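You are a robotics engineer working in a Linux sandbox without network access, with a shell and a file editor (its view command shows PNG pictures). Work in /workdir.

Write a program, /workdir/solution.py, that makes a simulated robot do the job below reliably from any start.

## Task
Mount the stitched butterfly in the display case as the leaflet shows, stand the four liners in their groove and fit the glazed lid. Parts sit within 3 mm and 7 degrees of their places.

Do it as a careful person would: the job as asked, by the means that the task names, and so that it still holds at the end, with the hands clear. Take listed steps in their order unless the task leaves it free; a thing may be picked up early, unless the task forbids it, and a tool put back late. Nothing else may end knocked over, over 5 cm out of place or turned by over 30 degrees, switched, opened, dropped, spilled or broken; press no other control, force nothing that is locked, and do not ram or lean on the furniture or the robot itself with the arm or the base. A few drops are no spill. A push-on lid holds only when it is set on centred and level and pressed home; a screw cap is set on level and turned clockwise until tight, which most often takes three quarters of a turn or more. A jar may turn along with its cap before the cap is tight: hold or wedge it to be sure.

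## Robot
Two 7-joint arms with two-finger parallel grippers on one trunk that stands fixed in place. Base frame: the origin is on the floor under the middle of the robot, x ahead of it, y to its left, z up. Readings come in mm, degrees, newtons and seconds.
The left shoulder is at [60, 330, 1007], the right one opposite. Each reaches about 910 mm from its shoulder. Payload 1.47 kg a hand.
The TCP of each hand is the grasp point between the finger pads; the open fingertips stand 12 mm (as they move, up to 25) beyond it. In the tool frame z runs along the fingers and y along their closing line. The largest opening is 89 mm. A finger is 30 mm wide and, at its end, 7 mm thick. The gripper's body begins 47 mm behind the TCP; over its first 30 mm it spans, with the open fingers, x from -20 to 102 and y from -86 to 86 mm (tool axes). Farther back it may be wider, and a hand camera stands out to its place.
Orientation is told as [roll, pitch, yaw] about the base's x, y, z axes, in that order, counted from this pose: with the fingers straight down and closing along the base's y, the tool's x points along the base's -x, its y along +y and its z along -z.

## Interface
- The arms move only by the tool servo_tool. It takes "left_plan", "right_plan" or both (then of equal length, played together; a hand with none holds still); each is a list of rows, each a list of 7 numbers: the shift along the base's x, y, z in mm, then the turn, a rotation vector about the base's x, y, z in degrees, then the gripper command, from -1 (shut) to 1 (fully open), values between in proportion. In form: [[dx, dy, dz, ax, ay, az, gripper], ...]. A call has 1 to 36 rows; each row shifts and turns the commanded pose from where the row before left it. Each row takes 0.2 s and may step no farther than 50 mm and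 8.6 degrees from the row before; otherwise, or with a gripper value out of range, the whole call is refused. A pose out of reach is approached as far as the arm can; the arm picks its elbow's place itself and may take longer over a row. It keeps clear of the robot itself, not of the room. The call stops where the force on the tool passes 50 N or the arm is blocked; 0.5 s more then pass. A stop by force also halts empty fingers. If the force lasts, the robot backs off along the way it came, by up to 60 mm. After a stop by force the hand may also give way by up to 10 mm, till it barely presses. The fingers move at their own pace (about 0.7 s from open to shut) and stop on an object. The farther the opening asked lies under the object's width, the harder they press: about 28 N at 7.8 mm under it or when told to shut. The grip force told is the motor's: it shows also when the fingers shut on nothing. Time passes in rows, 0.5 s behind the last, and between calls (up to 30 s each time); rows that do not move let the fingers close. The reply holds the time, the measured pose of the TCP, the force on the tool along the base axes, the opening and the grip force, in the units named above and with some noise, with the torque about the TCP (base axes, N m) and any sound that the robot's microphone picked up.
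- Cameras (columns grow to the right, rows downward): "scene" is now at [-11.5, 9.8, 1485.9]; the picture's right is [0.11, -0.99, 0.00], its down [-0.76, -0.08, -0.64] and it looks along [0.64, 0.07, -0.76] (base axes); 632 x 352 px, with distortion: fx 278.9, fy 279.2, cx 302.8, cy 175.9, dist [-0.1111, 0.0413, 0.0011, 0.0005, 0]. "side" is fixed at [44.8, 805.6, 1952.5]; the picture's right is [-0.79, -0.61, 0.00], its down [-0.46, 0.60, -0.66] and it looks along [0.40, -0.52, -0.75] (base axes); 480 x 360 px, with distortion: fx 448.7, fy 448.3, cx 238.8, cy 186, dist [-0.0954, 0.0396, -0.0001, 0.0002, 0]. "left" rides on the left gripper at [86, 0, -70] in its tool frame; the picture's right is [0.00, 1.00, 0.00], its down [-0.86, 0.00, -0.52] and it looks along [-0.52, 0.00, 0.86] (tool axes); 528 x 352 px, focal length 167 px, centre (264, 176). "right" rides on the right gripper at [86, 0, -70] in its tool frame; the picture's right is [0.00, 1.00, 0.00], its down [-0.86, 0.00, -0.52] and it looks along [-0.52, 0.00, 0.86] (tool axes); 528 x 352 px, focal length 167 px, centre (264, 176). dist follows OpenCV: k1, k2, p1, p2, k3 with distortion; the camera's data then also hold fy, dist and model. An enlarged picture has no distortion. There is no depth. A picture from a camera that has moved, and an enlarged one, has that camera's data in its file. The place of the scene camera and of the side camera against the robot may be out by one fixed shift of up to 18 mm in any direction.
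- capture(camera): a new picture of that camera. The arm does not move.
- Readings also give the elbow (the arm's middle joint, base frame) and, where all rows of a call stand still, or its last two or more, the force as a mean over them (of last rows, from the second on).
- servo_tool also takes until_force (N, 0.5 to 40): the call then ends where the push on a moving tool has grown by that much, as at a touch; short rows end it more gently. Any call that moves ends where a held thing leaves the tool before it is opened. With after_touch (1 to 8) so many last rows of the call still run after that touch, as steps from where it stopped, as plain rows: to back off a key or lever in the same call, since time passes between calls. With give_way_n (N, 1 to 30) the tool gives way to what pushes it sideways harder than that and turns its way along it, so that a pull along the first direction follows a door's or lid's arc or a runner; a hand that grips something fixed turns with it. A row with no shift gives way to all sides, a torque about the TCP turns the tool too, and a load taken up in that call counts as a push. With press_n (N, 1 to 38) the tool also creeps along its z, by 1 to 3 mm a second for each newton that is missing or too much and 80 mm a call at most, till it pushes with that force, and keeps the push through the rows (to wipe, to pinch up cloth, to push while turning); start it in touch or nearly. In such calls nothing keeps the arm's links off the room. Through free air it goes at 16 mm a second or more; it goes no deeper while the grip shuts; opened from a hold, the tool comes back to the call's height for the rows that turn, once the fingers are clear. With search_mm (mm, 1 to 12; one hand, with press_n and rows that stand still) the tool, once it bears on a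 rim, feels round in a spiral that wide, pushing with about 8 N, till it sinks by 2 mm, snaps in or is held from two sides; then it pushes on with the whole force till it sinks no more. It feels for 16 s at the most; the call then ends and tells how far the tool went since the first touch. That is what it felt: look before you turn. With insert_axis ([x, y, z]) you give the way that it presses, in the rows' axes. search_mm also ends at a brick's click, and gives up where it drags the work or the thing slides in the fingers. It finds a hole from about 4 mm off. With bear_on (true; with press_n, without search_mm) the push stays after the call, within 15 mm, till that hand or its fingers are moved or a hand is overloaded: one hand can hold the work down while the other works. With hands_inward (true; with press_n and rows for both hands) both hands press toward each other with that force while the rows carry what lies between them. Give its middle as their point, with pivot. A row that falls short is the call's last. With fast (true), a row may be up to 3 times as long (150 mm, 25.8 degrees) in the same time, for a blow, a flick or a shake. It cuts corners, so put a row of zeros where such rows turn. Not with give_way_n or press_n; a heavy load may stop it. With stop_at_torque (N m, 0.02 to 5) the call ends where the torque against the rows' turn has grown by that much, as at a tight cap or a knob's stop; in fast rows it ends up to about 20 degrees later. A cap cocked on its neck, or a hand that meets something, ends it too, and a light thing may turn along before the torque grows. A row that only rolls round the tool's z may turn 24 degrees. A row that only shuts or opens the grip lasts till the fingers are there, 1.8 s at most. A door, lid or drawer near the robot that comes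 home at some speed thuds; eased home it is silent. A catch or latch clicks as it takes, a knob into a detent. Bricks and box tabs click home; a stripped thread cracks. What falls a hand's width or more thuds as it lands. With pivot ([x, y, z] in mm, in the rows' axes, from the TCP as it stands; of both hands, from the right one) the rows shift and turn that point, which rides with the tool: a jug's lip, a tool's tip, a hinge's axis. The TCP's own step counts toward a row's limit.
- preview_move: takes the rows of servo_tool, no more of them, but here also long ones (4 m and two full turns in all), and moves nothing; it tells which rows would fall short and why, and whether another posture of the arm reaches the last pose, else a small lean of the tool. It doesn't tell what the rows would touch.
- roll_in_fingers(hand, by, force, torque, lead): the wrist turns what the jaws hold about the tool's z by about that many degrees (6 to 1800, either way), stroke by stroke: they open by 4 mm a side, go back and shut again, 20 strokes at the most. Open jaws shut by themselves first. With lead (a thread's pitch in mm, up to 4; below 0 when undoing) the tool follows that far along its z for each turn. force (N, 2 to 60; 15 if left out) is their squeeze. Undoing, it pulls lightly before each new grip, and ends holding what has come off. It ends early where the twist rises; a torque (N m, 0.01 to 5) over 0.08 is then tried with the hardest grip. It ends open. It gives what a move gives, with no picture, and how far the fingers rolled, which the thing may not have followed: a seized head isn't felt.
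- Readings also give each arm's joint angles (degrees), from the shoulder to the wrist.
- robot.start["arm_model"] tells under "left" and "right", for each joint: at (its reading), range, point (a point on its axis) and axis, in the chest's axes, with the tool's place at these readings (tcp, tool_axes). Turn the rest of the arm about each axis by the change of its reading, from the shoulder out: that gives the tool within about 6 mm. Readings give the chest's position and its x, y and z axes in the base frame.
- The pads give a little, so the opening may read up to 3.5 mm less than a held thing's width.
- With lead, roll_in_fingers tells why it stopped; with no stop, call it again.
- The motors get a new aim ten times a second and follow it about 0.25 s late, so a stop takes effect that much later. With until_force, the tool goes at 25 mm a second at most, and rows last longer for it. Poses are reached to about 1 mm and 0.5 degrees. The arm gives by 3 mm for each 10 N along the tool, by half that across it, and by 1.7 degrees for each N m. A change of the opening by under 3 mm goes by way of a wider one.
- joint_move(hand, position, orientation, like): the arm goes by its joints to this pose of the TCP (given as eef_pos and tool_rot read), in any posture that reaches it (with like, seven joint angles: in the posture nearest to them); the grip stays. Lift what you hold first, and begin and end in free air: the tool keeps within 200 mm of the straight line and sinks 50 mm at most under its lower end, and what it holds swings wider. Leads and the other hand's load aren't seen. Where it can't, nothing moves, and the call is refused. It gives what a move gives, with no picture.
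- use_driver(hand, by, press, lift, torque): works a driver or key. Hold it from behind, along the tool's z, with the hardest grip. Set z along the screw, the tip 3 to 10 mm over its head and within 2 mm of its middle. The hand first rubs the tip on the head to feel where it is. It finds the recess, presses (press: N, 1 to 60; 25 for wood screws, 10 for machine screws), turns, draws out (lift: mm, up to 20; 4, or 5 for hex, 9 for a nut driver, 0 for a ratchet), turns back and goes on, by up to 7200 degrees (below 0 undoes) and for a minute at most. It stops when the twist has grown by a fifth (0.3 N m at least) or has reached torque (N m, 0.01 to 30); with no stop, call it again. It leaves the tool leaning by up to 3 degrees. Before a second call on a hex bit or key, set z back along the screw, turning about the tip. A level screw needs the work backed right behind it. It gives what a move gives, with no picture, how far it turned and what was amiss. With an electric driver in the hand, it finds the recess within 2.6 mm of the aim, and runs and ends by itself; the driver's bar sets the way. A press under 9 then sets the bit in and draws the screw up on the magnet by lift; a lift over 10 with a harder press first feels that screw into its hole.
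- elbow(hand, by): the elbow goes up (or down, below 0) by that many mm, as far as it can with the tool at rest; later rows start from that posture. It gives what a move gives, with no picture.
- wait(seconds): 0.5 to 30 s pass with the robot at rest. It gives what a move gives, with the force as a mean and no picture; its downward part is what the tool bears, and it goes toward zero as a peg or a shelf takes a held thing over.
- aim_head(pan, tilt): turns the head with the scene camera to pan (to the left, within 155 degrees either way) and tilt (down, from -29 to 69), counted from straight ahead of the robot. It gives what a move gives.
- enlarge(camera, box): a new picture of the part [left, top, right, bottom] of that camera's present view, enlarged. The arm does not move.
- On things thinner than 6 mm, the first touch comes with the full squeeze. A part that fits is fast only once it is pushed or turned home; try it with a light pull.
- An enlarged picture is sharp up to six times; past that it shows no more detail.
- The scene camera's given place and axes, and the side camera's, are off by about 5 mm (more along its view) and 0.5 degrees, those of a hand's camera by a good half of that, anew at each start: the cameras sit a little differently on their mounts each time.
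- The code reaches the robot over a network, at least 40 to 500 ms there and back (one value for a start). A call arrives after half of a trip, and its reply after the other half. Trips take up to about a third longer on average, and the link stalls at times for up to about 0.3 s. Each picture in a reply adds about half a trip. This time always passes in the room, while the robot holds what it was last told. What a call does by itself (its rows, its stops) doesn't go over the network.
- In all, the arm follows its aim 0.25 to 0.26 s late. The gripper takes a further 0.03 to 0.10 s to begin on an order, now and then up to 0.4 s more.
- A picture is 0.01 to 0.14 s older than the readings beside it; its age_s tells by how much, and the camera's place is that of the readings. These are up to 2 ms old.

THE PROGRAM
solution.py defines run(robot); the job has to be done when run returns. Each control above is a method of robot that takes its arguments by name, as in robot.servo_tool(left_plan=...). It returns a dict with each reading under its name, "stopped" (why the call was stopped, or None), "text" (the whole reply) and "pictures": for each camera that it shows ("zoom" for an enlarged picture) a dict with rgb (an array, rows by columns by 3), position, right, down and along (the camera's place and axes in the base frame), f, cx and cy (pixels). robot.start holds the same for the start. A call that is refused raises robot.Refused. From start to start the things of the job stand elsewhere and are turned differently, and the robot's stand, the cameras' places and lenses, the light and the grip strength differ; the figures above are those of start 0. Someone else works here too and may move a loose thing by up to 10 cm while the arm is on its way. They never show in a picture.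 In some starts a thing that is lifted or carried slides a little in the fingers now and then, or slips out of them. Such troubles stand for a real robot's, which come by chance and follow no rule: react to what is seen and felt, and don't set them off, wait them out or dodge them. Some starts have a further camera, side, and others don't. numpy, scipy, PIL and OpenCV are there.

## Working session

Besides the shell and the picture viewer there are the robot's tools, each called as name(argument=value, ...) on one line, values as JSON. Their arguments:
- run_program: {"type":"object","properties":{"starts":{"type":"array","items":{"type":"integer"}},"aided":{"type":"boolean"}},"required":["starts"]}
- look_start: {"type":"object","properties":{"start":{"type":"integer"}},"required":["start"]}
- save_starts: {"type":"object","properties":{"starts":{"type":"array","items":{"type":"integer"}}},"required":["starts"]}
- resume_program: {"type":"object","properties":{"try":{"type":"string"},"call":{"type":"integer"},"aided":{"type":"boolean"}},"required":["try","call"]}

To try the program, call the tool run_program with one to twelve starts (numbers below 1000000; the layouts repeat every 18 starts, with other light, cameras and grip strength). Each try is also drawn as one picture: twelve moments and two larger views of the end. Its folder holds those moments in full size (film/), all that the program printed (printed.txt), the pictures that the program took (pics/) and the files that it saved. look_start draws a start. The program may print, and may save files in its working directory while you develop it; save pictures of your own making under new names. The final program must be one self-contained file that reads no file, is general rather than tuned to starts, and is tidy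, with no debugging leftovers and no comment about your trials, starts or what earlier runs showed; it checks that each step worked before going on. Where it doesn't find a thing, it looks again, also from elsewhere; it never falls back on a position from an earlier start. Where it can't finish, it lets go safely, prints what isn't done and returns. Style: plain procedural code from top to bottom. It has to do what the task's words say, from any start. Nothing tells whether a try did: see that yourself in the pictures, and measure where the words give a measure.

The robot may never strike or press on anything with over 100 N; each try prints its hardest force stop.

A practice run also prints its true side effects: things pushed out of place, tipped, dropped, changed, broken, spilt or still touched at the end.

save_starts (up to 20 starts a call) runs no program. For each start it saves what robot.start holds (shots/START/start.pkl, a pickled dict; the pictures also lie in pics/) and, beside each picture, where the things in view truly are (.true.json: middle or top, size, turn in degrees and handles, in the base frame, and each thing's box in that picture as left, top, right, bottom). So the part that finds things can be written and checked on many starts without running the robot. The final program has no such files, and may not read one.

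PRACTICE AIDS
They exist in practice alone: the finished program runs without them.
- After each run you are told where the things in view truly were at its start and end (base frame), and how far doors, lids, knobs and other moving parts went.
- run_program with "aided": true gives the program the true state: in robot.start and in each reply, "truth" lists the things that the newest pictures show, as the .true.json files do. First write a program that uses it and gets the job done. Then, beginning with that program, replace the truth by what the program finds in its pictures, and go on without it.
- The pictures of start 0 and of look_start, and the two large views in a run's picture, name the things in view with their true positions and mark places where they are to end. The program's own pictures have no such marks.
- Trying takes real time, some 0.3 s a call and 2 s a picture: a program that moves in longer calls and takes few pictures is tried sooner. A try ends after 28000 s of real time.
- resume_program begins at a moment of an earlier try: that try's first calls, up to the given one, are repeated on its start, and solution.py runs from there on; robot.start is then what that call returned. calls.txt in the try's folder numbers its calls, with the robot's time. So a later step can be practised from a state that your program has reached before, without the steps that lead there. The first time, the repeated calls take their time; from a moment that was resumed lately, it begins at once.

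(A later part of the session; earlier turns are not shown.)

View /workdir/pics/m.png

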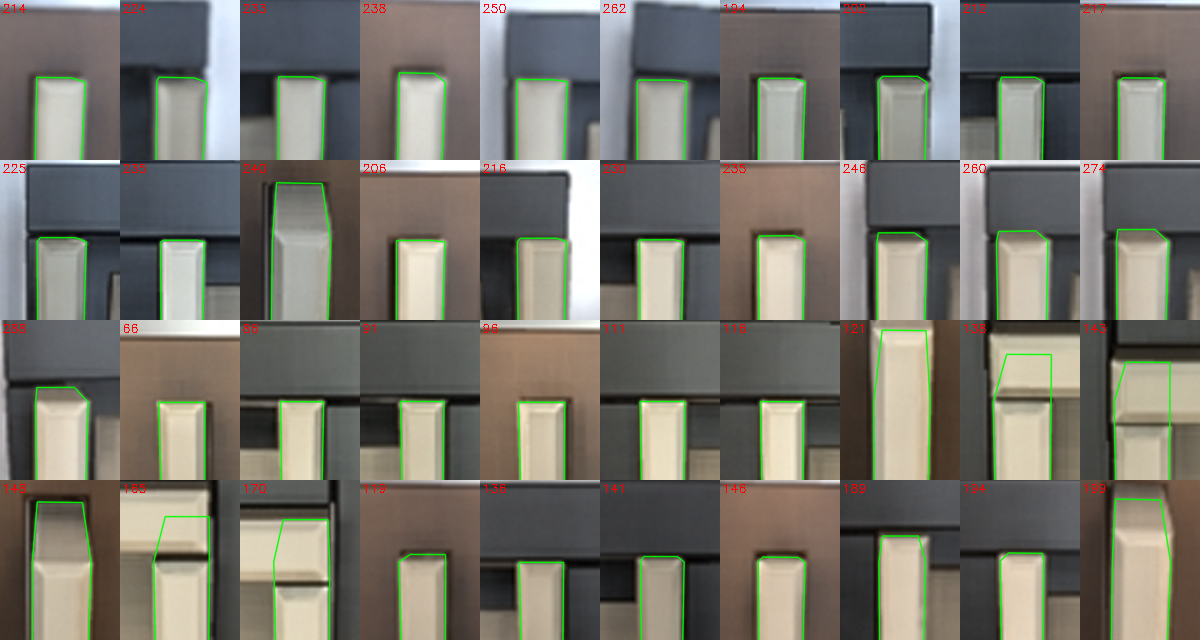

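```bash
cd /workdir; wc -l src/*.py; cat src/0_head.py src/1_shapes.py
```

```text
   75 src/0_head.py
  102 src/1_shapes.py
  150 src/2_vision.py
   93 src/3_wings.py
  156 src/4_robot.py
  184 src/5_find.py
  275 src/6_job.py
 1035 total
"""Mounts the butterfly in the display case, stands the liners in their groove and fits the lid.

Poses are 4x4 matrices in the base frame (mm, degrees). A thing's frame lies in the middle of its underside,
with x along its long side and z up. A hand's frame lies at the TCP, with x along the closing line,
y toward its camera and z back along the fingers.
"""
import cv2
import numpy as np
from numpy.linalg import inv, norm
from scipy.ndimage import map_coordinates
from scipy.optimize import least_squares
from scipy.spatial.transform import Rotation

STATE = {}


# ---------------------------------------------------------------- geometry

def shift(x=0, y=0, z=0):
    pose = np.eye(4)
    pose[:3, 3] = x, y, z
    return pose


def turn(x=0, y=0, z=0):
    pose = np.eye(4)
    pose[:3, :3] = Rotation.from_rotvec([x, y, z], degrees=True).as_matrix()
    return pose


def carry(pose, points):
    return np.asarray(points, float) @ pose[:3, :3].T + pose[:3, 3]


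def nudged(pose, change):
    return pose @ shift(*change[:3]) @ turn(*change[3:])


def rotvec(matrix):
    return Rotation.from_matrix(matrix[:3, :3]).as_rotvec(degrees=True)


def offset(first, second):
    """The shift and turn that lead from the first pose to the second, in the first one's axes."""
    between = inv(first) @ second
    return np.r_[between[:3, 3], rotvec(between)]


def wrapped(angle, period=360):
    return (angle + period / 2) % period - period / 2


def heading(pose):
    """The part of a pose's turn that goes about the vertical."""
    return np.degrees(np.arctan2(pose[1, 0] - pose[0, 1], pose[0, 0] + pose[1, 1]))


def lean(pose):
    return np.degrees(np.arccos(np.clip(pose[2, 2], -1, 1)))


def upright(pose, z=None):
    return shift(pose[0, 3], pose[1, 3], pose[2, 3] if z is None else z) @ turn(z=heading(pose))


def solve(misfit, spread, noise):
    """The change that makes the misfits smallest, outliers aside; spread tells how far each unknown may be off."""
    spread = np.asarray(spread, float)
    free = np.eye(len(spread))[spread > 0] * spread

    def costs(unknown):
        error = misfit(unknown @ free) / noise
        return np.r_[np.sign(error) * np.sqrt(np.log1p(error ** 2)), unknown]
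    return least_squares(costs, np.zeros(len(free)), method="lm", xtol=1e-4, ftol=1e-4).x @ free


# ---------------------------------------------------------------- the things; a shape is a list of convex solids

def box(xs, ys, zs):
    return np.array([[x, y, z] for x in xs for y in ys for z in zs], float)


def slab(length, width, low, high, x=0, y=0):
    return box((x - length / 2, x + length / 2), (y - width / 2, y + width / 2), {low, high})


def walls(length, width, thick, low, high):
    return ([slab(length, thick, low, high, y=side * (width - thick) / 2) for side in (-1, 1)]
            + [slab(thick, width, low, high, x=side * (length - thick) / 2) for side in (-1, 1)])


def ring(radius, count=16):
    angles = np.arange(count) * 2 * np.pi / count
    return radius * np.stack([np.cos(angles), np.sin(angles), 0 * angles], 1)


def spindle(*stations):
    return np.vstack([ring(radius)[:, [0, 2, 1]] * [1, 1, 1.22] + [0, y, 28.2] for y, radius in stations])


def wing(side, colour, top, outline, eye, root, slot, grip, width):
    """A wing from the measures of the left one; side is 1 for that and -1 for its mirror image."""
    mirror = np.array([side, 1, 1])
    outline = np.c_[np.reshape(outline, (-1, 2)), np.zeros(len(outline) // 2)] * mirror
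    return {"kind": "wing", "hand": "left", "colour": colour, "top": top, "outline": outline,
            "shape": [np.vstack([outline + [0, 0, top], outline + [0, 0, top - 6]]), slab(20, 12, 8, top - 6)],
            "eye": [*eye, 0] * mirror, "root": [*root, 0] * mirror, "seat": shift(side * slot[0], slot[1], FLOOR),
            "foot": slab(14, 5, 0, 0), "rim": PAD, "grip": shift(side * grip[0], grip[1], top - grip[2]) @ turn(z=side * grip[3]), "width": width}


def liner(length, row, seat, rim):
    return {"kind": "liner", "hand": "right", "top": 37, "length": length, "stand": shift(0, row, 5), "seat": seat, "rim": rim,
            "foot": slab(length, 6, 0, 0),
            "shape": [np.vstack([slab(length, 6, 1, 36), slab(length - 2, 4, 0, 37)])],
            "strip": np.vstack([slab(length, 6, 36, 36), slab(length - 2, 4, 37, 37)]),
            "grip": shift(z=28) @ turn(z=90), "width": 6}


FLOOR, PAD, WALL, LINED = 6, 14, 32, 43
HIND = {"colour": "orange", "top": 19, "eye": (-5.25, -7.8), "root": (17.2, 25), "slot": (-24.8, -18.8),
        "grip": (-0.9, 5.2, 7.5, -8.5), "width": 35,
        "outline": (18.5, 26, 19, 23, 13.8, -9.8, 10, -19.7, 5, -26.8, -0.8, -29.4, -6.5, -26.8, -12, -20.8,
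                    -16, -12.5, -18.6, 2.2, -17.5, 11, -13.8, 17.4, 15.5, 26.5)}
FORE = {"colour": "blue", "top": 26, "eye": (-9.3, 4.8), "root": (29.9, -14.7), "slot": (-38.15, 22.65),
        "grip": (0.2, -2.7, 5.5, 48), "width": 37.5,
        "outline": (30.9, -13.1, 23.5, 1.2, 14.7, 10, 3.7, 18.2, -7.3, 22.6, -18.3, 24.5, -24.8, 23, -28.2, 16.8,
                    -12.3, -15.1, -6.2, -20.6, 0.4, -22.5, 9.2, -22.7, 19.1, -20.6, 27.9, -16.4)}
THINGS = {
    "left hind wing": wing(1, **HIND),
    "right hind wing": wing(-1, **HIND),
    "left fore wing": wing(1, **FORE),
    "right fore wing": wing(-1, **FORE),
    "body": {"kind": "body", "hand": "left", "top": 34, "seat": shift(z=FLOOR), "rim": PAD, "grip": shift(z=23.5), "width": 10,
             "foot": slab(5, 14, 0, 0),
             "shape": [spindle((-30.1, 0.85), (-19.6, 4), (-4.3, 4.6), (0.6, 3.65)),
                       spindle((0.6, 3.65), (5.2, 4.95), (13, 4.8), (17.6, 2.8)),
                       spindle((17.6, 2.8), (21.2, 4.1), (25.2, 0.85)),
                       slab(8, 20, 8, 25), np.vstack([slab(5, 14, 1, 8), slab(3, 12, 0, 0)])]},
    "far liner": liner(169, 54, shift(0, 66.75, FLOOR), WALL),
    "near liner": liner(169, 18, shift(0, -66.75, FLOOR), WALL),
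    "left liner": liner(126, -18, shift(-81.75, 0, FLOOR) @ turn(z=90), LINED),
    "right liner": liner(126, -54, shift(81.75, 0, FLOOR) @ turn(z=90), LINED),
    "lid": {"kind": "lid", "hand": "right", "top": 28, "seat": shift(z=WALL), "rim": LINED, "foot": slab(172, 142, 0, 0),
            "shape": walls(190, 160, 9, 0.5, 28), "grip": shift(0, -75.5, 17) @ turn(z=90), "width": 9,
            "pattern": ("dark", 190, 160, 10, 16)},
    "case": {"kind": "case", "pattern": ("dark", 190, 160, 10, 16),
             "shape": [np.vstack(parts) for parts in zip(walls(190.3, 160.3, 10, PAD, WALL), walls(190.3, 160.3, 16.6, PAD, PAD),
                                                         walls(190.3, 160.3, 0.1, 0, 0))]
             + [slab(14.6, 5.6, PAD, PAD, side * x, y) for x, y in (HIND["slot"], FORE["slot"]) for side in (-1, 1)]
             + [slab(5.6, 14.6, PAD, PAD)]},
    "block": {"kind": "block", "shape": [slab(190, 132, 0, 14)], "pattern": ("brown", 190, 132, 0, 14)},
    "board": {"kind": "board", "shape": [slab(200, 180, 0, 14)], "pattern": ("brown", 200, 180, 0, 14)},
}
THINGS["body"]["pattern"] = ("plum", 48, 8, 0, 30)
for _thing in list(THINGS.values())[:4]:
    _thing["pattern"] = (_thing["colour"], 48, 28, 0, 26)


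def solids(name, pose):
    return [carry(pose, solid) for solid in THINGS[name]["shape"]]


def corners(name, pose):
    return np.vstack(solids(name, pose))


def finger_length(width):
    """How far the fingertips stand beyond the TCP at this opening."""
    return np.interp(width, [0, 22, 44, 62, 89], [24.6, 25, 23.8, 20.8, 12])


def gripper(pose, width):
    tip, gap = -finger_length(width), width / 2
    half = [box((gap, gap + 6.5), (-16, 16), (tip, tip + 40)), box((gap, gap + 13), (-9, 9), (tip + 7, tip + 45)),
            np.vstack([box((gap, gap + 16), (-10, 10), [tip + 40]), box((gap + 5, gap / 1.5 + 58), (-10, 10), [tip + 70])])]
    return [carry(pose, solid * [side, 1, 1]) for solid in half for side in (-1, 1)]
```

```bash
cd /workdir; cat src/2_vision.py src/3_wings.py
```

```text
# ---------------------------------------------------------------- pictures

def read_picture(shot, camera):
    given = shift(*shot["position"])
    given[:3, :3] = Rotation.from_matrix(np.stack([shot["right"], shot["down"], shot["along"]], 1)).as_matrix()
    rgb = cv2.GaussianBlur(shot["rgb"].astype(np.float32), (0, 0), 0.6)
    return {"given": given, "pose": nudged(given, STATE["mount"][camera]), "f": shot["f"],
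            "centre": np.array([shot["cx"], shot["cy"]]) - 0.5, "rgb": rgb, "gray": rgb.mean(2), "blockers": []}


def project(pic, points):
    seen = carry(inv(pic["pose"]), points)
    return pic["centre"] + pic["f"] * seen[..., :2] / np.maximum(seen[..., 2:], 5)


def on_plane(pic, pixels, plane):
    """Where the rays through these pixels meet the plane z = 0 of a frame, in that frame."""
    camera = inv(plane) @ pic["pose"]
    rays = np.c_[(pixels - pic["centre"]) / pic["f"], np.ones(len(pixels))] @ camera[:3, :3].T
    return camera[:3, 3] - rays * camera[2, 3] / rays[:, 2:]


def plan_grid(half, step):
    """The points of a square plan view that reaches so far from a frame's origin."""
    ticks = np.arange(-round(half / step), round(half / step) + 1) * step
    return np.stack(np.broadcast_arrays(ticks[None], -ticks[:, None], 0.0), -1)


def plan_view(pic, plane, grid):
    pixels = project(pic, carry(plane, grid)).astype(np.float32)
    return cv2.remap(pic["rgb"], pixels[..., 0], pixels[..., 1], cv2.INTER_LINEAR, borderValue=(np.nan,) * 3)


def hull(pic, solid):
    """A solid's outline in a picture: the corners' numbers, their pixels and the outward normals of the sides."""
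    pixels = project(pic, solid)
    order = cv2.convexHull(pixels.astype(np.float32), returnPoints=False).ravel()
    sides = np.roll(pixels[order], -1, 0) - pixels[order]
    return order, pixels[order], sides[:, ::-1] * [1, -1] / (norm(sides, axis=1)[:, None] + 1e-9)


def outside(outline, pixels):
    _, corners, normals = outline
    return (pixels @ normals.T - (corners * normals).sum(1)).max(1)


def outline_points(shape, cover, pose, pic):
    """Points along a shape's outline where nothing covers it, their outward normals and the size of a pixel there."""
    hulls = [hull(pic, carry(pose, solid)) for solid in shape]
    points, normals, owners = [], [], []
    for number, (solid, (order, _, out)) in enumerate(zip(shape, hulls)):
        for first, second, normal in zip(solid[order], solid[np.roll(order, -1)], out):
            count = round(0.9 * norm(second - first) ** 0.65)
            points += [first + (second - first) * (k + 1) / (count + 1) for k in range(count)]
            normals += [normal] * count
            owners += [number] * count
    points, normals = np.array(points), np.array(normals)
    pixels = project(pic, carry(pose, points))
    size = carry(inv(pic["pose"]) @ pose, points)[:, 2] / pic["f"]
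    seen = (size > 0) & (pixels > 4).all(1) & (pixels < np.array(pic["gray"].shape[::-1]) - 5).all(1)
    for number, outline in enumerate(hulls):
        seen &= (outside(outline, pixels + 2 * normals) > 0) | (np.array(owners) == number)
    for solid in pic["blockers"] + [carry(pose, solid) for solid in cover]:
        seen &= outside(hull(pic, solid), pixels) * size > 1
    return points[seen], normals[seen], size[seen]


def contrast(pic, pixels, outward, tone):
    """The step in brightness across these pixels. Tone is -1 for a dark thing, 1 for a light one, 0 for either."""
    inner, outer = [map_coordinates(pic["gray"], (pixels + side * outward).T[::-1], order=1, mode="nearest").T for side in (-1, 1)]
    return np.maximum(tone * (inner - outer), 0) if tone else np.abs(inner - outer)


def edge_marks(shape, tone, cover, pose, pic, reach):
    """Looks for edges across a shape's outline, so far to either side."""
    points, normals, size = outline_points(shape, cover, pose, pic)
    pixels = project(pic, carry(pose, points))
    steps = np.linspace(-1, 1, 41) * np.maximum(reach / size, 2.5)[:, None]
    rise = contrast(pic, pixels[:, None] + normals[:, None] * steps[..., None], 0.8 * normals[:, None], tone)
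    best = (rise * (1 - 0.4 * np.linspace(-1, 1, 41) ** 2)).argmax(1)
    peak, place = [values[np.arange(len(points)), best][:, None] for values in (rise, steps)]
    weight = np.maximum(rise - 0.6 * peak, 0) * (np.abs(steps - place) < 2.5) + 1e-9
    found = pixels + normals * ((weight * steps).sum(1) / weight.sum(1))[:, None]
    sharp = (peak[:, 0] > 5) & (best > 0) & (best < 40)
    return {"points": points[sharp], "normals": normals[sharp], "found": found[sharp], "size": size[sharp],
            "sought": len(points)}


def edge_misfit(marks, pose, pic):
    return ((project(pic, carry(pose, marks["points"])) - marks["found"]) * marks["normals"]).sum(1) * marks["size"]


def fit(outlines, pose, pics, spread, reach):
    """Draws outlines (shape, tone, cover) onto their edges in the pictures. Gives the pose and the share that matches."""
    for now in [r for r in (16, 10, 6, 4, 2.5, 1.5, 1) if r <= reach]:
        marks = [(edge_marks(*outline, pose, pic, now), pic) for outline in outlines for pic in pics]
        pose = nudged(pose, solve(lambda change: np.concatenate(
            [edge_misfit(m, nudged(pose, change), pic) for m, pic in marks]), spread, now / 5))
    hits = sum((np.abs(edge_misfit(m, pose, pic)) < 0.35 + m["size"] / 2).sum() for m, pic in marks)
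    return pose, hits / max(20, sum(m["sought"] for m, _ in marks))


def tint(view, white, colour):
    """How well each point of a plan view has this colour, from 0 to 1."""
    red, green, blue = np.moveaxis(np.nan_to_num(view / white, nan=0.7), 2, 0)
    warmth = (red - blue) / (red + blue + 0.05)
    amounts = {"dark": [(0.47 - np.maximum(red, blue)) / 0.15, (0.27 - np.abs(warmth)) / 0.08],
               "plum": [(0.38 - red) / 0.1, ((red - green) / (red + green + 0.02) - 0.015) / 0.04, (0.2 - warmth) / 0.08],
               "brown": [(warmth - 0.04) / 0.08, (0.68 - green) / 0.1, (red - 0.2) / 0.08],
               "orange": [(warmth - 0.33) / 0.12, (red - 0.4) / 0.15],
               "blue": [(-warmth - 0.08) / 0.12]}[colour]
    return np.clip(np.min(amounts, 0), 0, 1).astype(np.float32)


def front_edge(pic):
    """How far ahead of the robot the light table top begins."""
    points = np.stack(np.broadcast_arrays(np.arange(200.0, 700, 2)[:, None], np.arange(-520.0, 400, 10), STATE["table"]), -1)
    light = np.percentile(np.nan_to_num(plan_view(pic, shift(), points)).min(2), 80, axis=1)
    return points[light < 0.8 * np.median(light[-40:]), 0, 0].max(initial=200)


def sightings(name, pic, around, half):
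    """Rough poses of what has a thing's colour and size in a picture, the best first."""
    colour, length, width, band, height = THINGS[name]["pattern"]
    step, margin = (4, 20) if length > 100 else (2, 8)
    plane = shift(around[0], around[1], STATE["table"] + height)
    grid, small = plan_grid(half + length / 2, step), plan_grid(0.7 * length + 2 * margin, step)
    view = plan_view(pic, plane, grid)
    bright = pic["rgb"][pic["gray"] >= np.percentile(pic["gray"], 65)]
    values = tint(view, np.median(bright, 0), colour)
    headings, scores = np.arange(-180, 0, 5), []
    for angle in headings:
        local = carry(turn(z=-angle), small)[..., :2]
        beyond = np.abs(local) - [length / 2, width / 2]
        depth, end = beyond.max(2), beyond.argmax(2)
        border = (depth > 0.5 * margin) & (depth < 1.5 * margin)
        regions = [(depth < 0) & (depth > -(band or width))]
        regions += [border | (depth < -band - margin)] if band else [
            border & (end == axis) & (side * local[..., axis] > 0) for axis in (0, 1) for side in (-1, 1)]
        own, *near = [cv2.filter2D(values, -1, np.float32(region / region.sum())) for region in regions]
        scores.append(own - (np.max(near, 0) + np.mean(near, 0)) / 2)
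    on_table = (norm(grid, axis=2) < half) & (grid[..., 0] + around[0] > STATE["edge"] + 10)
    best, poses = np.max(scores, 0) * on_table, []
    while len(poses) < 4 and best.max() > 0.2:
        spot = np.unravel_index(best.argmax(), best.shape)
        poses.append(plane @ shift(*grid[spot][:2], -height) @ turn(z=headings[np.argmax([s[spot] for s in scores])]))
        best[norm(grid - grid[spot], axis=2) < 0.85 * length] = 0
    return poses


# ---------------------------------------------------------------- the stitching of the wings

def stitches(pic, face, region):
    """Distinct spots of the stitching, seen on a plane within a polygon: their pixels and their looks."""
    grid = plan_grid(48, 0.2)
    view = np.nan_to_num(plan_view(pic, face, grid)).mean(2)
    view -= cv2.GaussianBlur(view, (0, 0), 8)
    view /= np.sqrt(cv2.GaussianBlur(view ** 2, (0, 0), 12) + 16)
    mask = np.zeros(view.shape, np.uint8)
    cv2.fillConvexPoly(mask, cv2.convexHull(np.int32(region[:, :2] * [5, -5] + 240)), 255)
    spots, looks = cv2.SIFT_create(1500, enable_precise_upscale=True).detectAndCompute(
        np.clip(128 + 45 * view, 0, 255).astype(np.uint8), mask)
    places = (np.array([[*spot.pt, 240] for spot in spots]).reshape(-1, 3) - 240) * [0.2, -0.2, 0]
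    return {"places": places, "pixels": project(pic, carry(face, places)), "looks": looks}


def pair_up(first, second):
    """The numbers of the spots that are alike in two sets and agree on one flat surface."""
    if min(len(first["places"]), len(second["places"])) < 12:
        return [], []
    pairs = np.array([[best.queryIdx, best.trainIdx] for best, rival
                      in cv2.BFMatcher().knnMatch(first["looks"], second["looks"], k=2)
                      if best.distance < 0.82 * rival.distance], int).reshape(-1, 2)
    if len(pairs) < 12:
        return [], []
    _, agree = cv2.findHomography(first["places"][pairs[:, 0], :2], second["places"][pairs[:, 1], :2], cv2.RANSAC, 0.5)
    return pairs[agree.ravel() > 0].T


def surface(pics, face, region):
    """The plane of a wing's face from two pictures, or None."""
    for _ in range(2):
        first, second = [stitches(pic, face, region) for pic in pics]
        ones, twos = pair_up(first, second)
        if len(ones) < 12:
            return None
        face = nudged(face, solve(lambda change: (
            on_plane(pics[0], first["pixels"][ones], nudged(face, change))
            - on_plane(pics[1], second["pixels"][twos], nudged(face, change)))[:, :2].ravel(), [0, 0, 30, 60, 60, 0], 0.4))
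    return face


def read_wing(pic, face, names):
    """Tells which wing lies on this plane, by its eye and the fan of its stitches. Gives its name and pose, or None."""
    grid = plan_grid(80, 0.2)
    gray = np.nan_to_num(plan_view(pic, face, grid)).min(2)
    radius = norm(plan_grid(6.2, 0.2), axis=2)
    likeness = cv2.matchTemplate(gray[200:-200, 200:-200], np.float32((radius > 2.25) & (radius < 4.7)), cv2.TM_CCOEFF_NORMED)
    spot = np.array(np.unravel_index(likeness.argmax(), likeness.shape)) + 200 + len(radius) // 2
    eye, share = fit([([ring(4.7)], 1, [])], face @ shift(*grid[tuple(spot)]), [pic], [1, 1, 0, 0, 0, 0], 1)
    if likeness.max() < 0.55 or share < 0.6:
        return None
    gray = np.nan_to_num(plan_view(pic, eye, plan_grid(50, 0.2))).mean(2)
    slope = cv2.Scharr(gray, -1, 1, 0) - 1j * cv2.Scharr(gray, -1, 0, 1)
    real, imaginary, power = [cv2.GaussianBlur(part, (0, 0), 4) for part in ((slope ** 2).real, (slope ** 2).imag, np.abs(slope) ** 2)]
    grain = -(real + 1j * imaginary) / (power + 0.05 * np.median(power[150:350, 150:350]) + 100)
    angles, options = np.radians(np.arange(0, 360, 0.2)), []
    for name in names:
        thing = THINGS[name]
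        polygon = np.float32(thing["outline"][:, :2])
        points = np.array([point for point in plan_grid(30, 1.5).reshape(-1, 3)
                           if cv2.pointPolygonTest(polygon, tuple(point[:2]), True) > 2 and norm(point - thing["eye"]) > 8])
        fan = (points - thing["root"]) @ [1, 1j, 0]
        places = np.outer(np.exp(1j * angles), (points - thing["eye"]) @ [1, 1j, 0])
        seen = map_coordinates(grain, [250 - 5 * places.imag, 250 + 5 * places.real], order=1)
        agree = (seen * np.conj(np.outer(np.exp(1j * angles), fan / np.abs(fan)) ** 2)).real.mean(1)
        options.append((agree.max(), name, np.degrees(angles[agree.argmax()])))
    agree, name, angle = max(options)
    thing = THINGS[name]
    return (name, eye @ turn(z=angle) @ shift(*-thing["eye"][:2], -thing["top"])) if agree > 0.58 else None


def learn_wing(name, pose, pic):
    STATE["stitches"][name] = stitches(pic, pose @ shift(z=THINGS[name]["top"]), THINGS[name]["outline"] * 0.93)


def follow_wing(name, pose, pic):
    """The pose of a wing whose stitching has been learnt, from one picture; None if it isn't near this pose."""
    known, thing = STATE["stitches"][name], THINGS[name]
    for region in (ring(45), thing["outline"]):
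        face = pose @ shift(z=thing["top"])
        seen = stitches(pic, face, region)
        ones, twos = pair_up(known, seen)
        if len(ones) < 15:
            return None
        size = norm(face[:3, 3] - pic["pose"][:3, 3]) / pic["f"]
        for noise in (10, 0.2):
            face = nudged(face, solve(lambda change: size * (project(pic, carry(nudged(face, change), known["places"][ones]))
                                                             - seen["pixels"][twos]).ravel(), [30] * 6, noise))
        pose = face @ shift(z=-thing["top"])
    return pose
```

```bash
cd /workdir; cat src/4_robot.py src/5_find.py
```

```text
# ---------------------------------------------------------------- moving and looking

SIDE = {"left": 1, "right": -1}
OTHER = {"left": "right", "right": "left"}


class Unfinished(Exception):
    """The job can't be taken further."""


def order(control, **arguments):
    reply = getattr(STATE["robot"], control)(**arguments)
    STATE["read"].update(reply)
    return reply


def hand_pose(hand):
    pose = shift(*STATE["read"][hand + "_eef_pos"])
    pose[:3, :3] = Rotation.from_euler("xyz", STATE["read"][hand + "_tool_rot"], degrees=True).as_matrix()
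    return pose @ turn(z=90)


def opening(hand):
    return STATE["read"][hand + "_width"]


def twist(hand, pose):
    """How far the wrist is turned from where its camera stands ahead of it."""
    middle = -35 * SIDE[hand]
    return wrapped(heading(pose) + 90 - middle) + middle


def shoulder(hand):
    return np.array([60, 330 * SIDE[hand], 1007])


def spare_reach(hand, pose):
    flange = carry(pose, [0, 0, 247]) - shoulder(hand)
    along = flange @ pose[:3, 2]
    return 649 - np.hypot(norm(flange - along * pose[:3, 2]) - 76, along)


def strain(hand, pose):
    """A measure of how awkward a pose is for the arm."""
    turned = abs(twist(hand, pose) + 35 * SIDE[hand])
    return max(0, 25 - spare_reach(hand, pose)) + max(0, turned - 135) + 0.02 * turned


def rows_between(hand, start, goal, step):
    first, last = [np.r_[pose[:3, 3], rotvec(turn(z=-heading(pose)) @ pose), twist(hand, pose) - 90] for pose in (start, goal)]
    change = last - first
    count = int(np.ceil(max(norm(change[:3]) / step, (norm(change[3:6]) + abs(change[6])) / min(8, step / 2.5), 1)))
    way = [turn(z=between[6]) @ turn(*between[3:6]) for between in np.linspace(first, last, count + 1)]
    return [[*change[:3] / count, *rotvec(after @ inv(before))] for before, after in zip(way, way[1:])]


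def move(hand, goals, width=None, step=45, rest=1, **options):
    """Leads the hand through these poses, with its fingers told to this width. Tells whether nothing stopped it."""
    if width is not None:
        STATE["width"][hand] = width
    way = [hand_pose(hand), *goals]
    rows = [row for start, goal in zip(way, goals) for row in rows_between(hand, start, goal, step)] + [[0] * 6] * rest
    rows = [[*map(float, row), float(np.clip(STATE["width"][hand] / 44.5 - 1, -1, 1))] for row in rows]
    return not any(order("servo_tool", **{hand + "_plan": rows[first:first + 36]}, **options)["stopped"]
                   for first in range(0, len(rows), 36))


def set_fingers(hand, width):
    move(hand, [], width, rest=3)


def rise(hand, by, step=15, **options):
    return move(hand, [shift(z=by) @ hand_pose(hand)], step=step, rest=0, **options)


def travel(hand, goal, width=None, clear=100, step=45):
    """Goes up, across and down, with the TCP at least so high over the table on the way across."""
    start, low = hand_pose(hand), STATE["table"] + clear
    way = [shift(z=low - pose[2, 3]) @ pose for pose in (start, goal) if pose[2, 3] < low - 2]
    move(hand, way * int(norm(goal[:2, 3] - start[:2, 3]) > 8 or norm(offset(start, goal)[3:]) > 8) + [goal], width, step)
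    joints = STATE["read"][hand + "_joint angles"]
    if abs(joints[2]) > 30 and joints[1] > 20 and lean(goal) < 30:
        order("elbow", hand=hand, by=150)
    return norm(offset(hand_pose(hand), goal)) < 8


def settle(hand, goal, points, within):
    """Corrects the hand's pose until these points, given in its frame, are over their places."""
    for _ in range(6):
        error = carry(goal, points) - carry(hand_pose(hand), points)
        if norm(error * [1, 1, 0.4], axis=1).max() < within:
            break
        move(hand, [goal], step=8, rest=2)


def park(hand):
    place = [360, 440 * SIDE[hand], STATE["table"] + 280]
    if norm(hand_pose(hand)[:3, 3] - place) < 10:
        return
    if hand_pose(hand)[2, 3] < STATE["table"] + 140:
        rise(hand, STATE["table"] + 170 - hand_pose(hand)[2, 3], 45)
    try:
        order("joint_move", hand=hand, position=place, orientation=[0, 0, 180], like=[0, -10, 0, 120, 0, 50, 0])
    except STATE["robot"].Refused:
        travel(hand, shift(*place) @ turn(z=-90))


def make_ready(hand):
    """Clears the other arm away and unwinds this one if its wrist has flipped."""
    park(OTHER[hand])
    joints = STATE["read"][hand + "_joint angles"]
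    if abs(joints[2]) > 90 or abs(joints[4]) > 90 or joints[5] < -5:
        park(hand)


def arm(hand):
    """Solids around the hand's body and the forearm."""
    pose, ball = hand_pose(hand), np.vstack([ring(60, 8), ring(60, 8)[:, [2, 0, 1]], ring(60, 8)[:, [1, 2, 0]]])
    wrist = carry(pose, [0, 0, 247])
    return [carry(pose, slab(40, 40, 55, 90, y=90)), carry(pose, np.vstack([ring(40) + [0, 0, 50], ring(55) + [0, 0, 250]])),
            np.vstack([wrist + 1.5 * ball, STATE["read"][hand + "_elbow"] + 1.5 * ball])]


def look(camera, points):
    """An enlarged picture of these points."""
    whole = STATE["whole"][camera]
    given = hand_pose(camera) @ STATE["wrist"][camera] if camera in SIDE else whole["given"]
    size = np.array(whole["gray"].shape[::-1])
    pixels = np.clip(project({**whole, "pose": nudged(given, STATE["mount"][camera])}, points), 0, size)
    extent = size * np.clip((np.ptp(pixels, axis=0) / size).max(), 0.17, 0.95)
    corner = np.clip((pixels.min(0) + pixels.max(0) - extent) / 2, 0, size - extent)
    frame = [int(value) for value in (*corner, *(corner + extent))]
    pic = read_picture(order("enlarge", camera=camera, box=frame)["pictures"]["zoom"], camera)
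    if camera in SIDE:
        pic["hand"] = pic["given"] @ inv(STATE["wrist"][camera])
        pic["blockers"] = gripper(pic["hand"], opening(camera))
    else:
        pic["blockers"] = [solid for hand in SIDE for solid in gripper(hand_pose(hand), opening(hand)) + arm(hand)]
    return pic


def look_at(camera, name, pose):
    points = corners(name, pose)
    return look(camera, 1.25 * points - 0.25 * points.mean(0))


def look_down(hand, target, radius, height, ahead=0, tilt=18, swing=0):
    """A picture of a spot from the hand's camera, placed so high over it and so far beyond it."""
    pose = turn(z=swing - 90) @ turn(x=tilt)
    pose[:3, 3] = target + carry(turn(z=swing - 90), [0, ahead, height]) - (pose @ STATE["wrist"][hand])[:3, 3]
    while spare_reach(hand, pose) < 15:
        pose[:2, 3] += 0.01 * (shoulder(hand) - pose[:3, 3])[:2]
    make_ready(hand)
    travel(hand, pose, 89)
    return look(hand, target + ring(radius))

# ---------------------------------------------------------------- finding things

FLAT = [10, 10, 0, 0, 0, 8]
LINERS = [name for name in THINGS if "liner" in name]


def without(pics, covered):
    """The pictures, with what these solids cover left out of any fit."""
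    return [{**pic, "blockers": pic["blockers"] + covered} for pic in pics]


def outlines(name):
    """What shows of a thing as it now is: shapes with their tones and the solids that cover them."""
    shape = THINGS[name]["shape"]
    if name == "case":
        return [(shape, -1, [solid for part in STATE["mounted"] for solid in solids(part, THINGS[part]["seat"])])]
    if name == "block":
        stored = [THINGS[part] for part in LINERS if part not in STATE["at"]]
        return [(shape, -1, [carry(part["stand"], part["shape"][0]) for part in stored])] + [
            ([carry(part["stand"], part["strip"])], 1, []) for part in stored]
    return [(shape, 0 if name in LINERS else -1, [])]


def follow(name, pose, pics, spread, reach=4):
    """A thing's exact pose from pictures that show it near this pose, or None."""
    if THINGS[name]["kind"] == "wing":
        return follow_wing(name, pose, pics[0])
    pose, share = fit(outlines(name), pose, pics, spread, reach)
    return pose if share > 0.55 else None


def follow_liner(name, pose, pic):
    """The exact pose of a liner that stands level in line with the hand's camera, or None."""
    slides = np.arange(-10, 10, 0.1)
    end = np.sign(carry(inv(pose), pic["pose"][:3, 3])[0]) * THINGS[name]["length"] / 2
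    upper, lower = [project(pic, carry(pose, [[[end + slide, y, z] for y in (-1.5, 0, 1.5)] for slide in slides])) for z in (36, 1)]
    edges = [upper, np.where(lower[..., 1:] < upper[..., 1:], lower, upper)]
    steps = sum(np.sqrt(contrast(pic, pixels, np.array([0, -1.2]), 1).mean(1)) for pixels in edges)
    pose, share = fit([([THINGS[name]["strip"]], 1, [])], pose @ shift(slides[steps.argmax()]), [pic], [0, 1, 0, 0, 0, 0.3], 2.5)
    return pose if share > 0.5 and steps.max() > 5 else None


def survey():
    """A picture of the whole work place, with the arms out of the way."""
    for hand in SIDE:
        park(hand)
    STATE["survey"] = look("scene", box((380, 850), (-600, 600), [STATE["table"]]))
    STATE["edge"] = front_edge(STATE["survey"])


def rough_places(name, expected):
    """Where a large thing may be: where it was last seen, else what looks like it in a survey."""
    if name in STATE["at"]:
        yield STATE["at"][name]
    for attempt in range(2):
        if attempt or name in STATE["at"]:
            survey()
        found = sightings(name, STATE["survey"], (620, 0), 620)
        yield from sorted(found[:3], key=lambda pose: norm(pose[:2, 3] - expected[:2]))


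def find_large(name, hand, expected):
    """Finds the case, the lid or the liner block on the table."""
    for guess in rough_places(name, expected):
        pic = look_down(hand, carry(guess, [0, 0, 20]), 170, 250, -20)
        for rough in sightings(name, pic, guess[:3, 3], 130)[:2]:
            spread = FLAT if hand in STATE["calibrated"] else [10, 10, 3, 0, 0, 8]
            pose, share = max((fit(outlines(name), rough @ turn(z=angle), [pic], spread, 16)
                               for angle in ((0, 180) if name == "case" and name not in STATE["at"] else (0,))),
                              key=lambda result: result[1])
            if share > 0.72 and abs(pose[2, 3] - STATE["table"]) < 15:
                STATE["at"][name] = pose
                return pose
    raise Unfinished("the " + name + " isn't to be seen")


def sight_in(camera, name, pics, spread):
    """Works out how a camera really sits, from its pictures of one thing. Tells whether they agree."""
    pose, mount = STATE["at"][name], STATE["mount"][camera]

    def placed(change):
        return [{**pic, "pose": nudged(pic["given"], mount + change)} for pic in pics]

    for reach in (10, 6, 4, 2.5, 1.5, 1, 1):
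        marks = [edge_marks(*outlines(name)[0], pose, pic, reach) for pic in placed(0)]
        change = solve(lambda change: np.concatenate([edge_misfit(m, nudged(pose, change[6:]), pic) for m, pic
                                                      in zip(marks, placed(change[:6]))]), [5] * 3 + [0.5] * 3 + spread, reach / 5)
        mount, pose = mount + change[:6], nudged(pose, change[6:])
    if min(fit(outlines(name), pose, [pic], [0.01] * 6, 1)[1] for pic in placed(0)) < 0.6:
        return False
    STATE["mount"][camera], STATE["at"][name], STATE["table"] = mount, pose, pose[2, 3]
    STATE["calibrated"].append(camera)
    return True


def calibrate(hand, name):
    """Looks at a thing from several sides to learn how the hand's camera sits."""
    for _ in range(3):
        middle = carry(STATE["at"][name], [0, 0, PAD])
        views = ((140, 250, 20, 10, 60), (110, 150, 30, 0, 0), (130, 190, 0, 12, -60), (130, 170, -70, 40, -120))
        pics = [look_down(hand, middle, *view, swing * SIDE[hand]) for *view, swing in views]
        if sight_in(hand, name, pics, [5, 5, 0 if STATE["calibrated"] else 5, 0, 0, 3]):
            return
        find_large(name, hand, middle)
    raise Unfinished("the " + hand + " camera's pictures don't agree")


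def calibrate_head():
    for _ in range(3):
        park("left")
        case = STATE["at"]["case"]
        pic = look("scene", case[:3, 3] + ring(170))
        for rough in sightings("case", pic, case[:3, 3], 50)[:1]:
            STATE["mount"]["scene"] = offset(pic["given"], shift(*case[:2, 3] - rough[:2, 3]) @ pic["pose"])
            if sight_in("scene", "case", [pic], [0] * 6):
                return
        STATE["mount"]["scene"] = np.zeros(6)
        find_large("case", "left", case[:3, 3])
    raise Unfinished("the head camera doesn't show the case")


def two_views(hand, target):
    swing = np.degrees(np.arctan2(*(target - shoulder(hand))[1::-1]))
    return [look_down(hand, target, 52, 160, ahead, tilt, swing) for ahead, tilt in ((-10, 14), (75, 4))]


def identify_wing(names, guess):
    face = guess @ shift(z=THINGS[names[0]]["top"] + 3)
    pics = two_views("left", face[:3, 3])
    face = surface(pics, face, ring(22))
    found = read_wing(pics[0], face, names) if face is not None else None
    if found:
        learn_wing(*found, pics[0])
    return found


def raised(pose, height, pic):
    """A pose moved along its line of sight to this height over the table."""
    sight = pose[:3, 3] - pic["pose"][:3, 3]
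    return shift(*sight * (STATE["table"] + height - pose[2, 3]) / sight[2]) @ pose


def identify_body(guess, wide):
    axis = guess @ shift(z=THINGS["body"]["pattern"][4])
    pics = two_views("left", raised(axis, 22, wide)[:3, 3])
    options = [fit(outlines("body"), raised(axis, height, wide) @ turn(z=angle) @ turn(y=roll) @ shift(0, 2.5, -28.2), pics,
                   [5] * 6 if roll else [5, 5, 6, 0, 0, 10], 10)
               for angle in (90, -90) for height, roll in ((32, 0), (5, 90), (5, -90), (19, 90), (19, -90))]
    pose, share = max(options, key=lambda result: result[1])
    return ("body", pose) if share > 0.6 else None


def find_part(names):
    """Looks for one of these parts of the butterfly, from several places. Gives its name and pose."""
    case = STATE["at"]["case"]
    places = [STATE["at"][name][:3, 3] for name in names if name in STATE["at"]]
    places += [carry(case, [x, y, 0]) for x, y in ((-250, 0), (-130, -50), (-250, 120), (-380, -40), (0, 0))]
    for place in places:
        pic = look_down("left", np.r_[place[:2], STATE["table"] + 20], 190, 300, 0)
        for guess in sightings(names[0], pic, place, 200)[:3]:
            taken = [carry(case @ THINGS[name]["seat"], [0, 0, 0])[:2] for name in STATE["mounted"]
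                     if THINGS[name]["pattern"] == THINGS[names[0]]["pattern"]]
            if all(norm(guess[:2, 3] - spot) > 18 for spot in taken):
                found = identify_body(guess, pic) if names == ["body"] else identify_wing(names, guess)
                if found:
                    return found
    raise Unfinished("the " + names[0] + " isn't to be seen")


def find_liner(name):
    return find_large("block", "right", STATE["at"]["block"][:3, 3]) @ THINGS[name]["stand"]


def find(names):
    kind = THINGS[names[0]]["kind"]
    if kind == "lid":
        name, pose = "lid", find_large("lid", "right", STATE["at"]["lid"][:3, 3])
    elif kind == "liner":
        name, pose = names[0], find_liner(names[0])
    else:
        name, pose = find_part(names)
    STATE["at"][name] = pose
    return name
```

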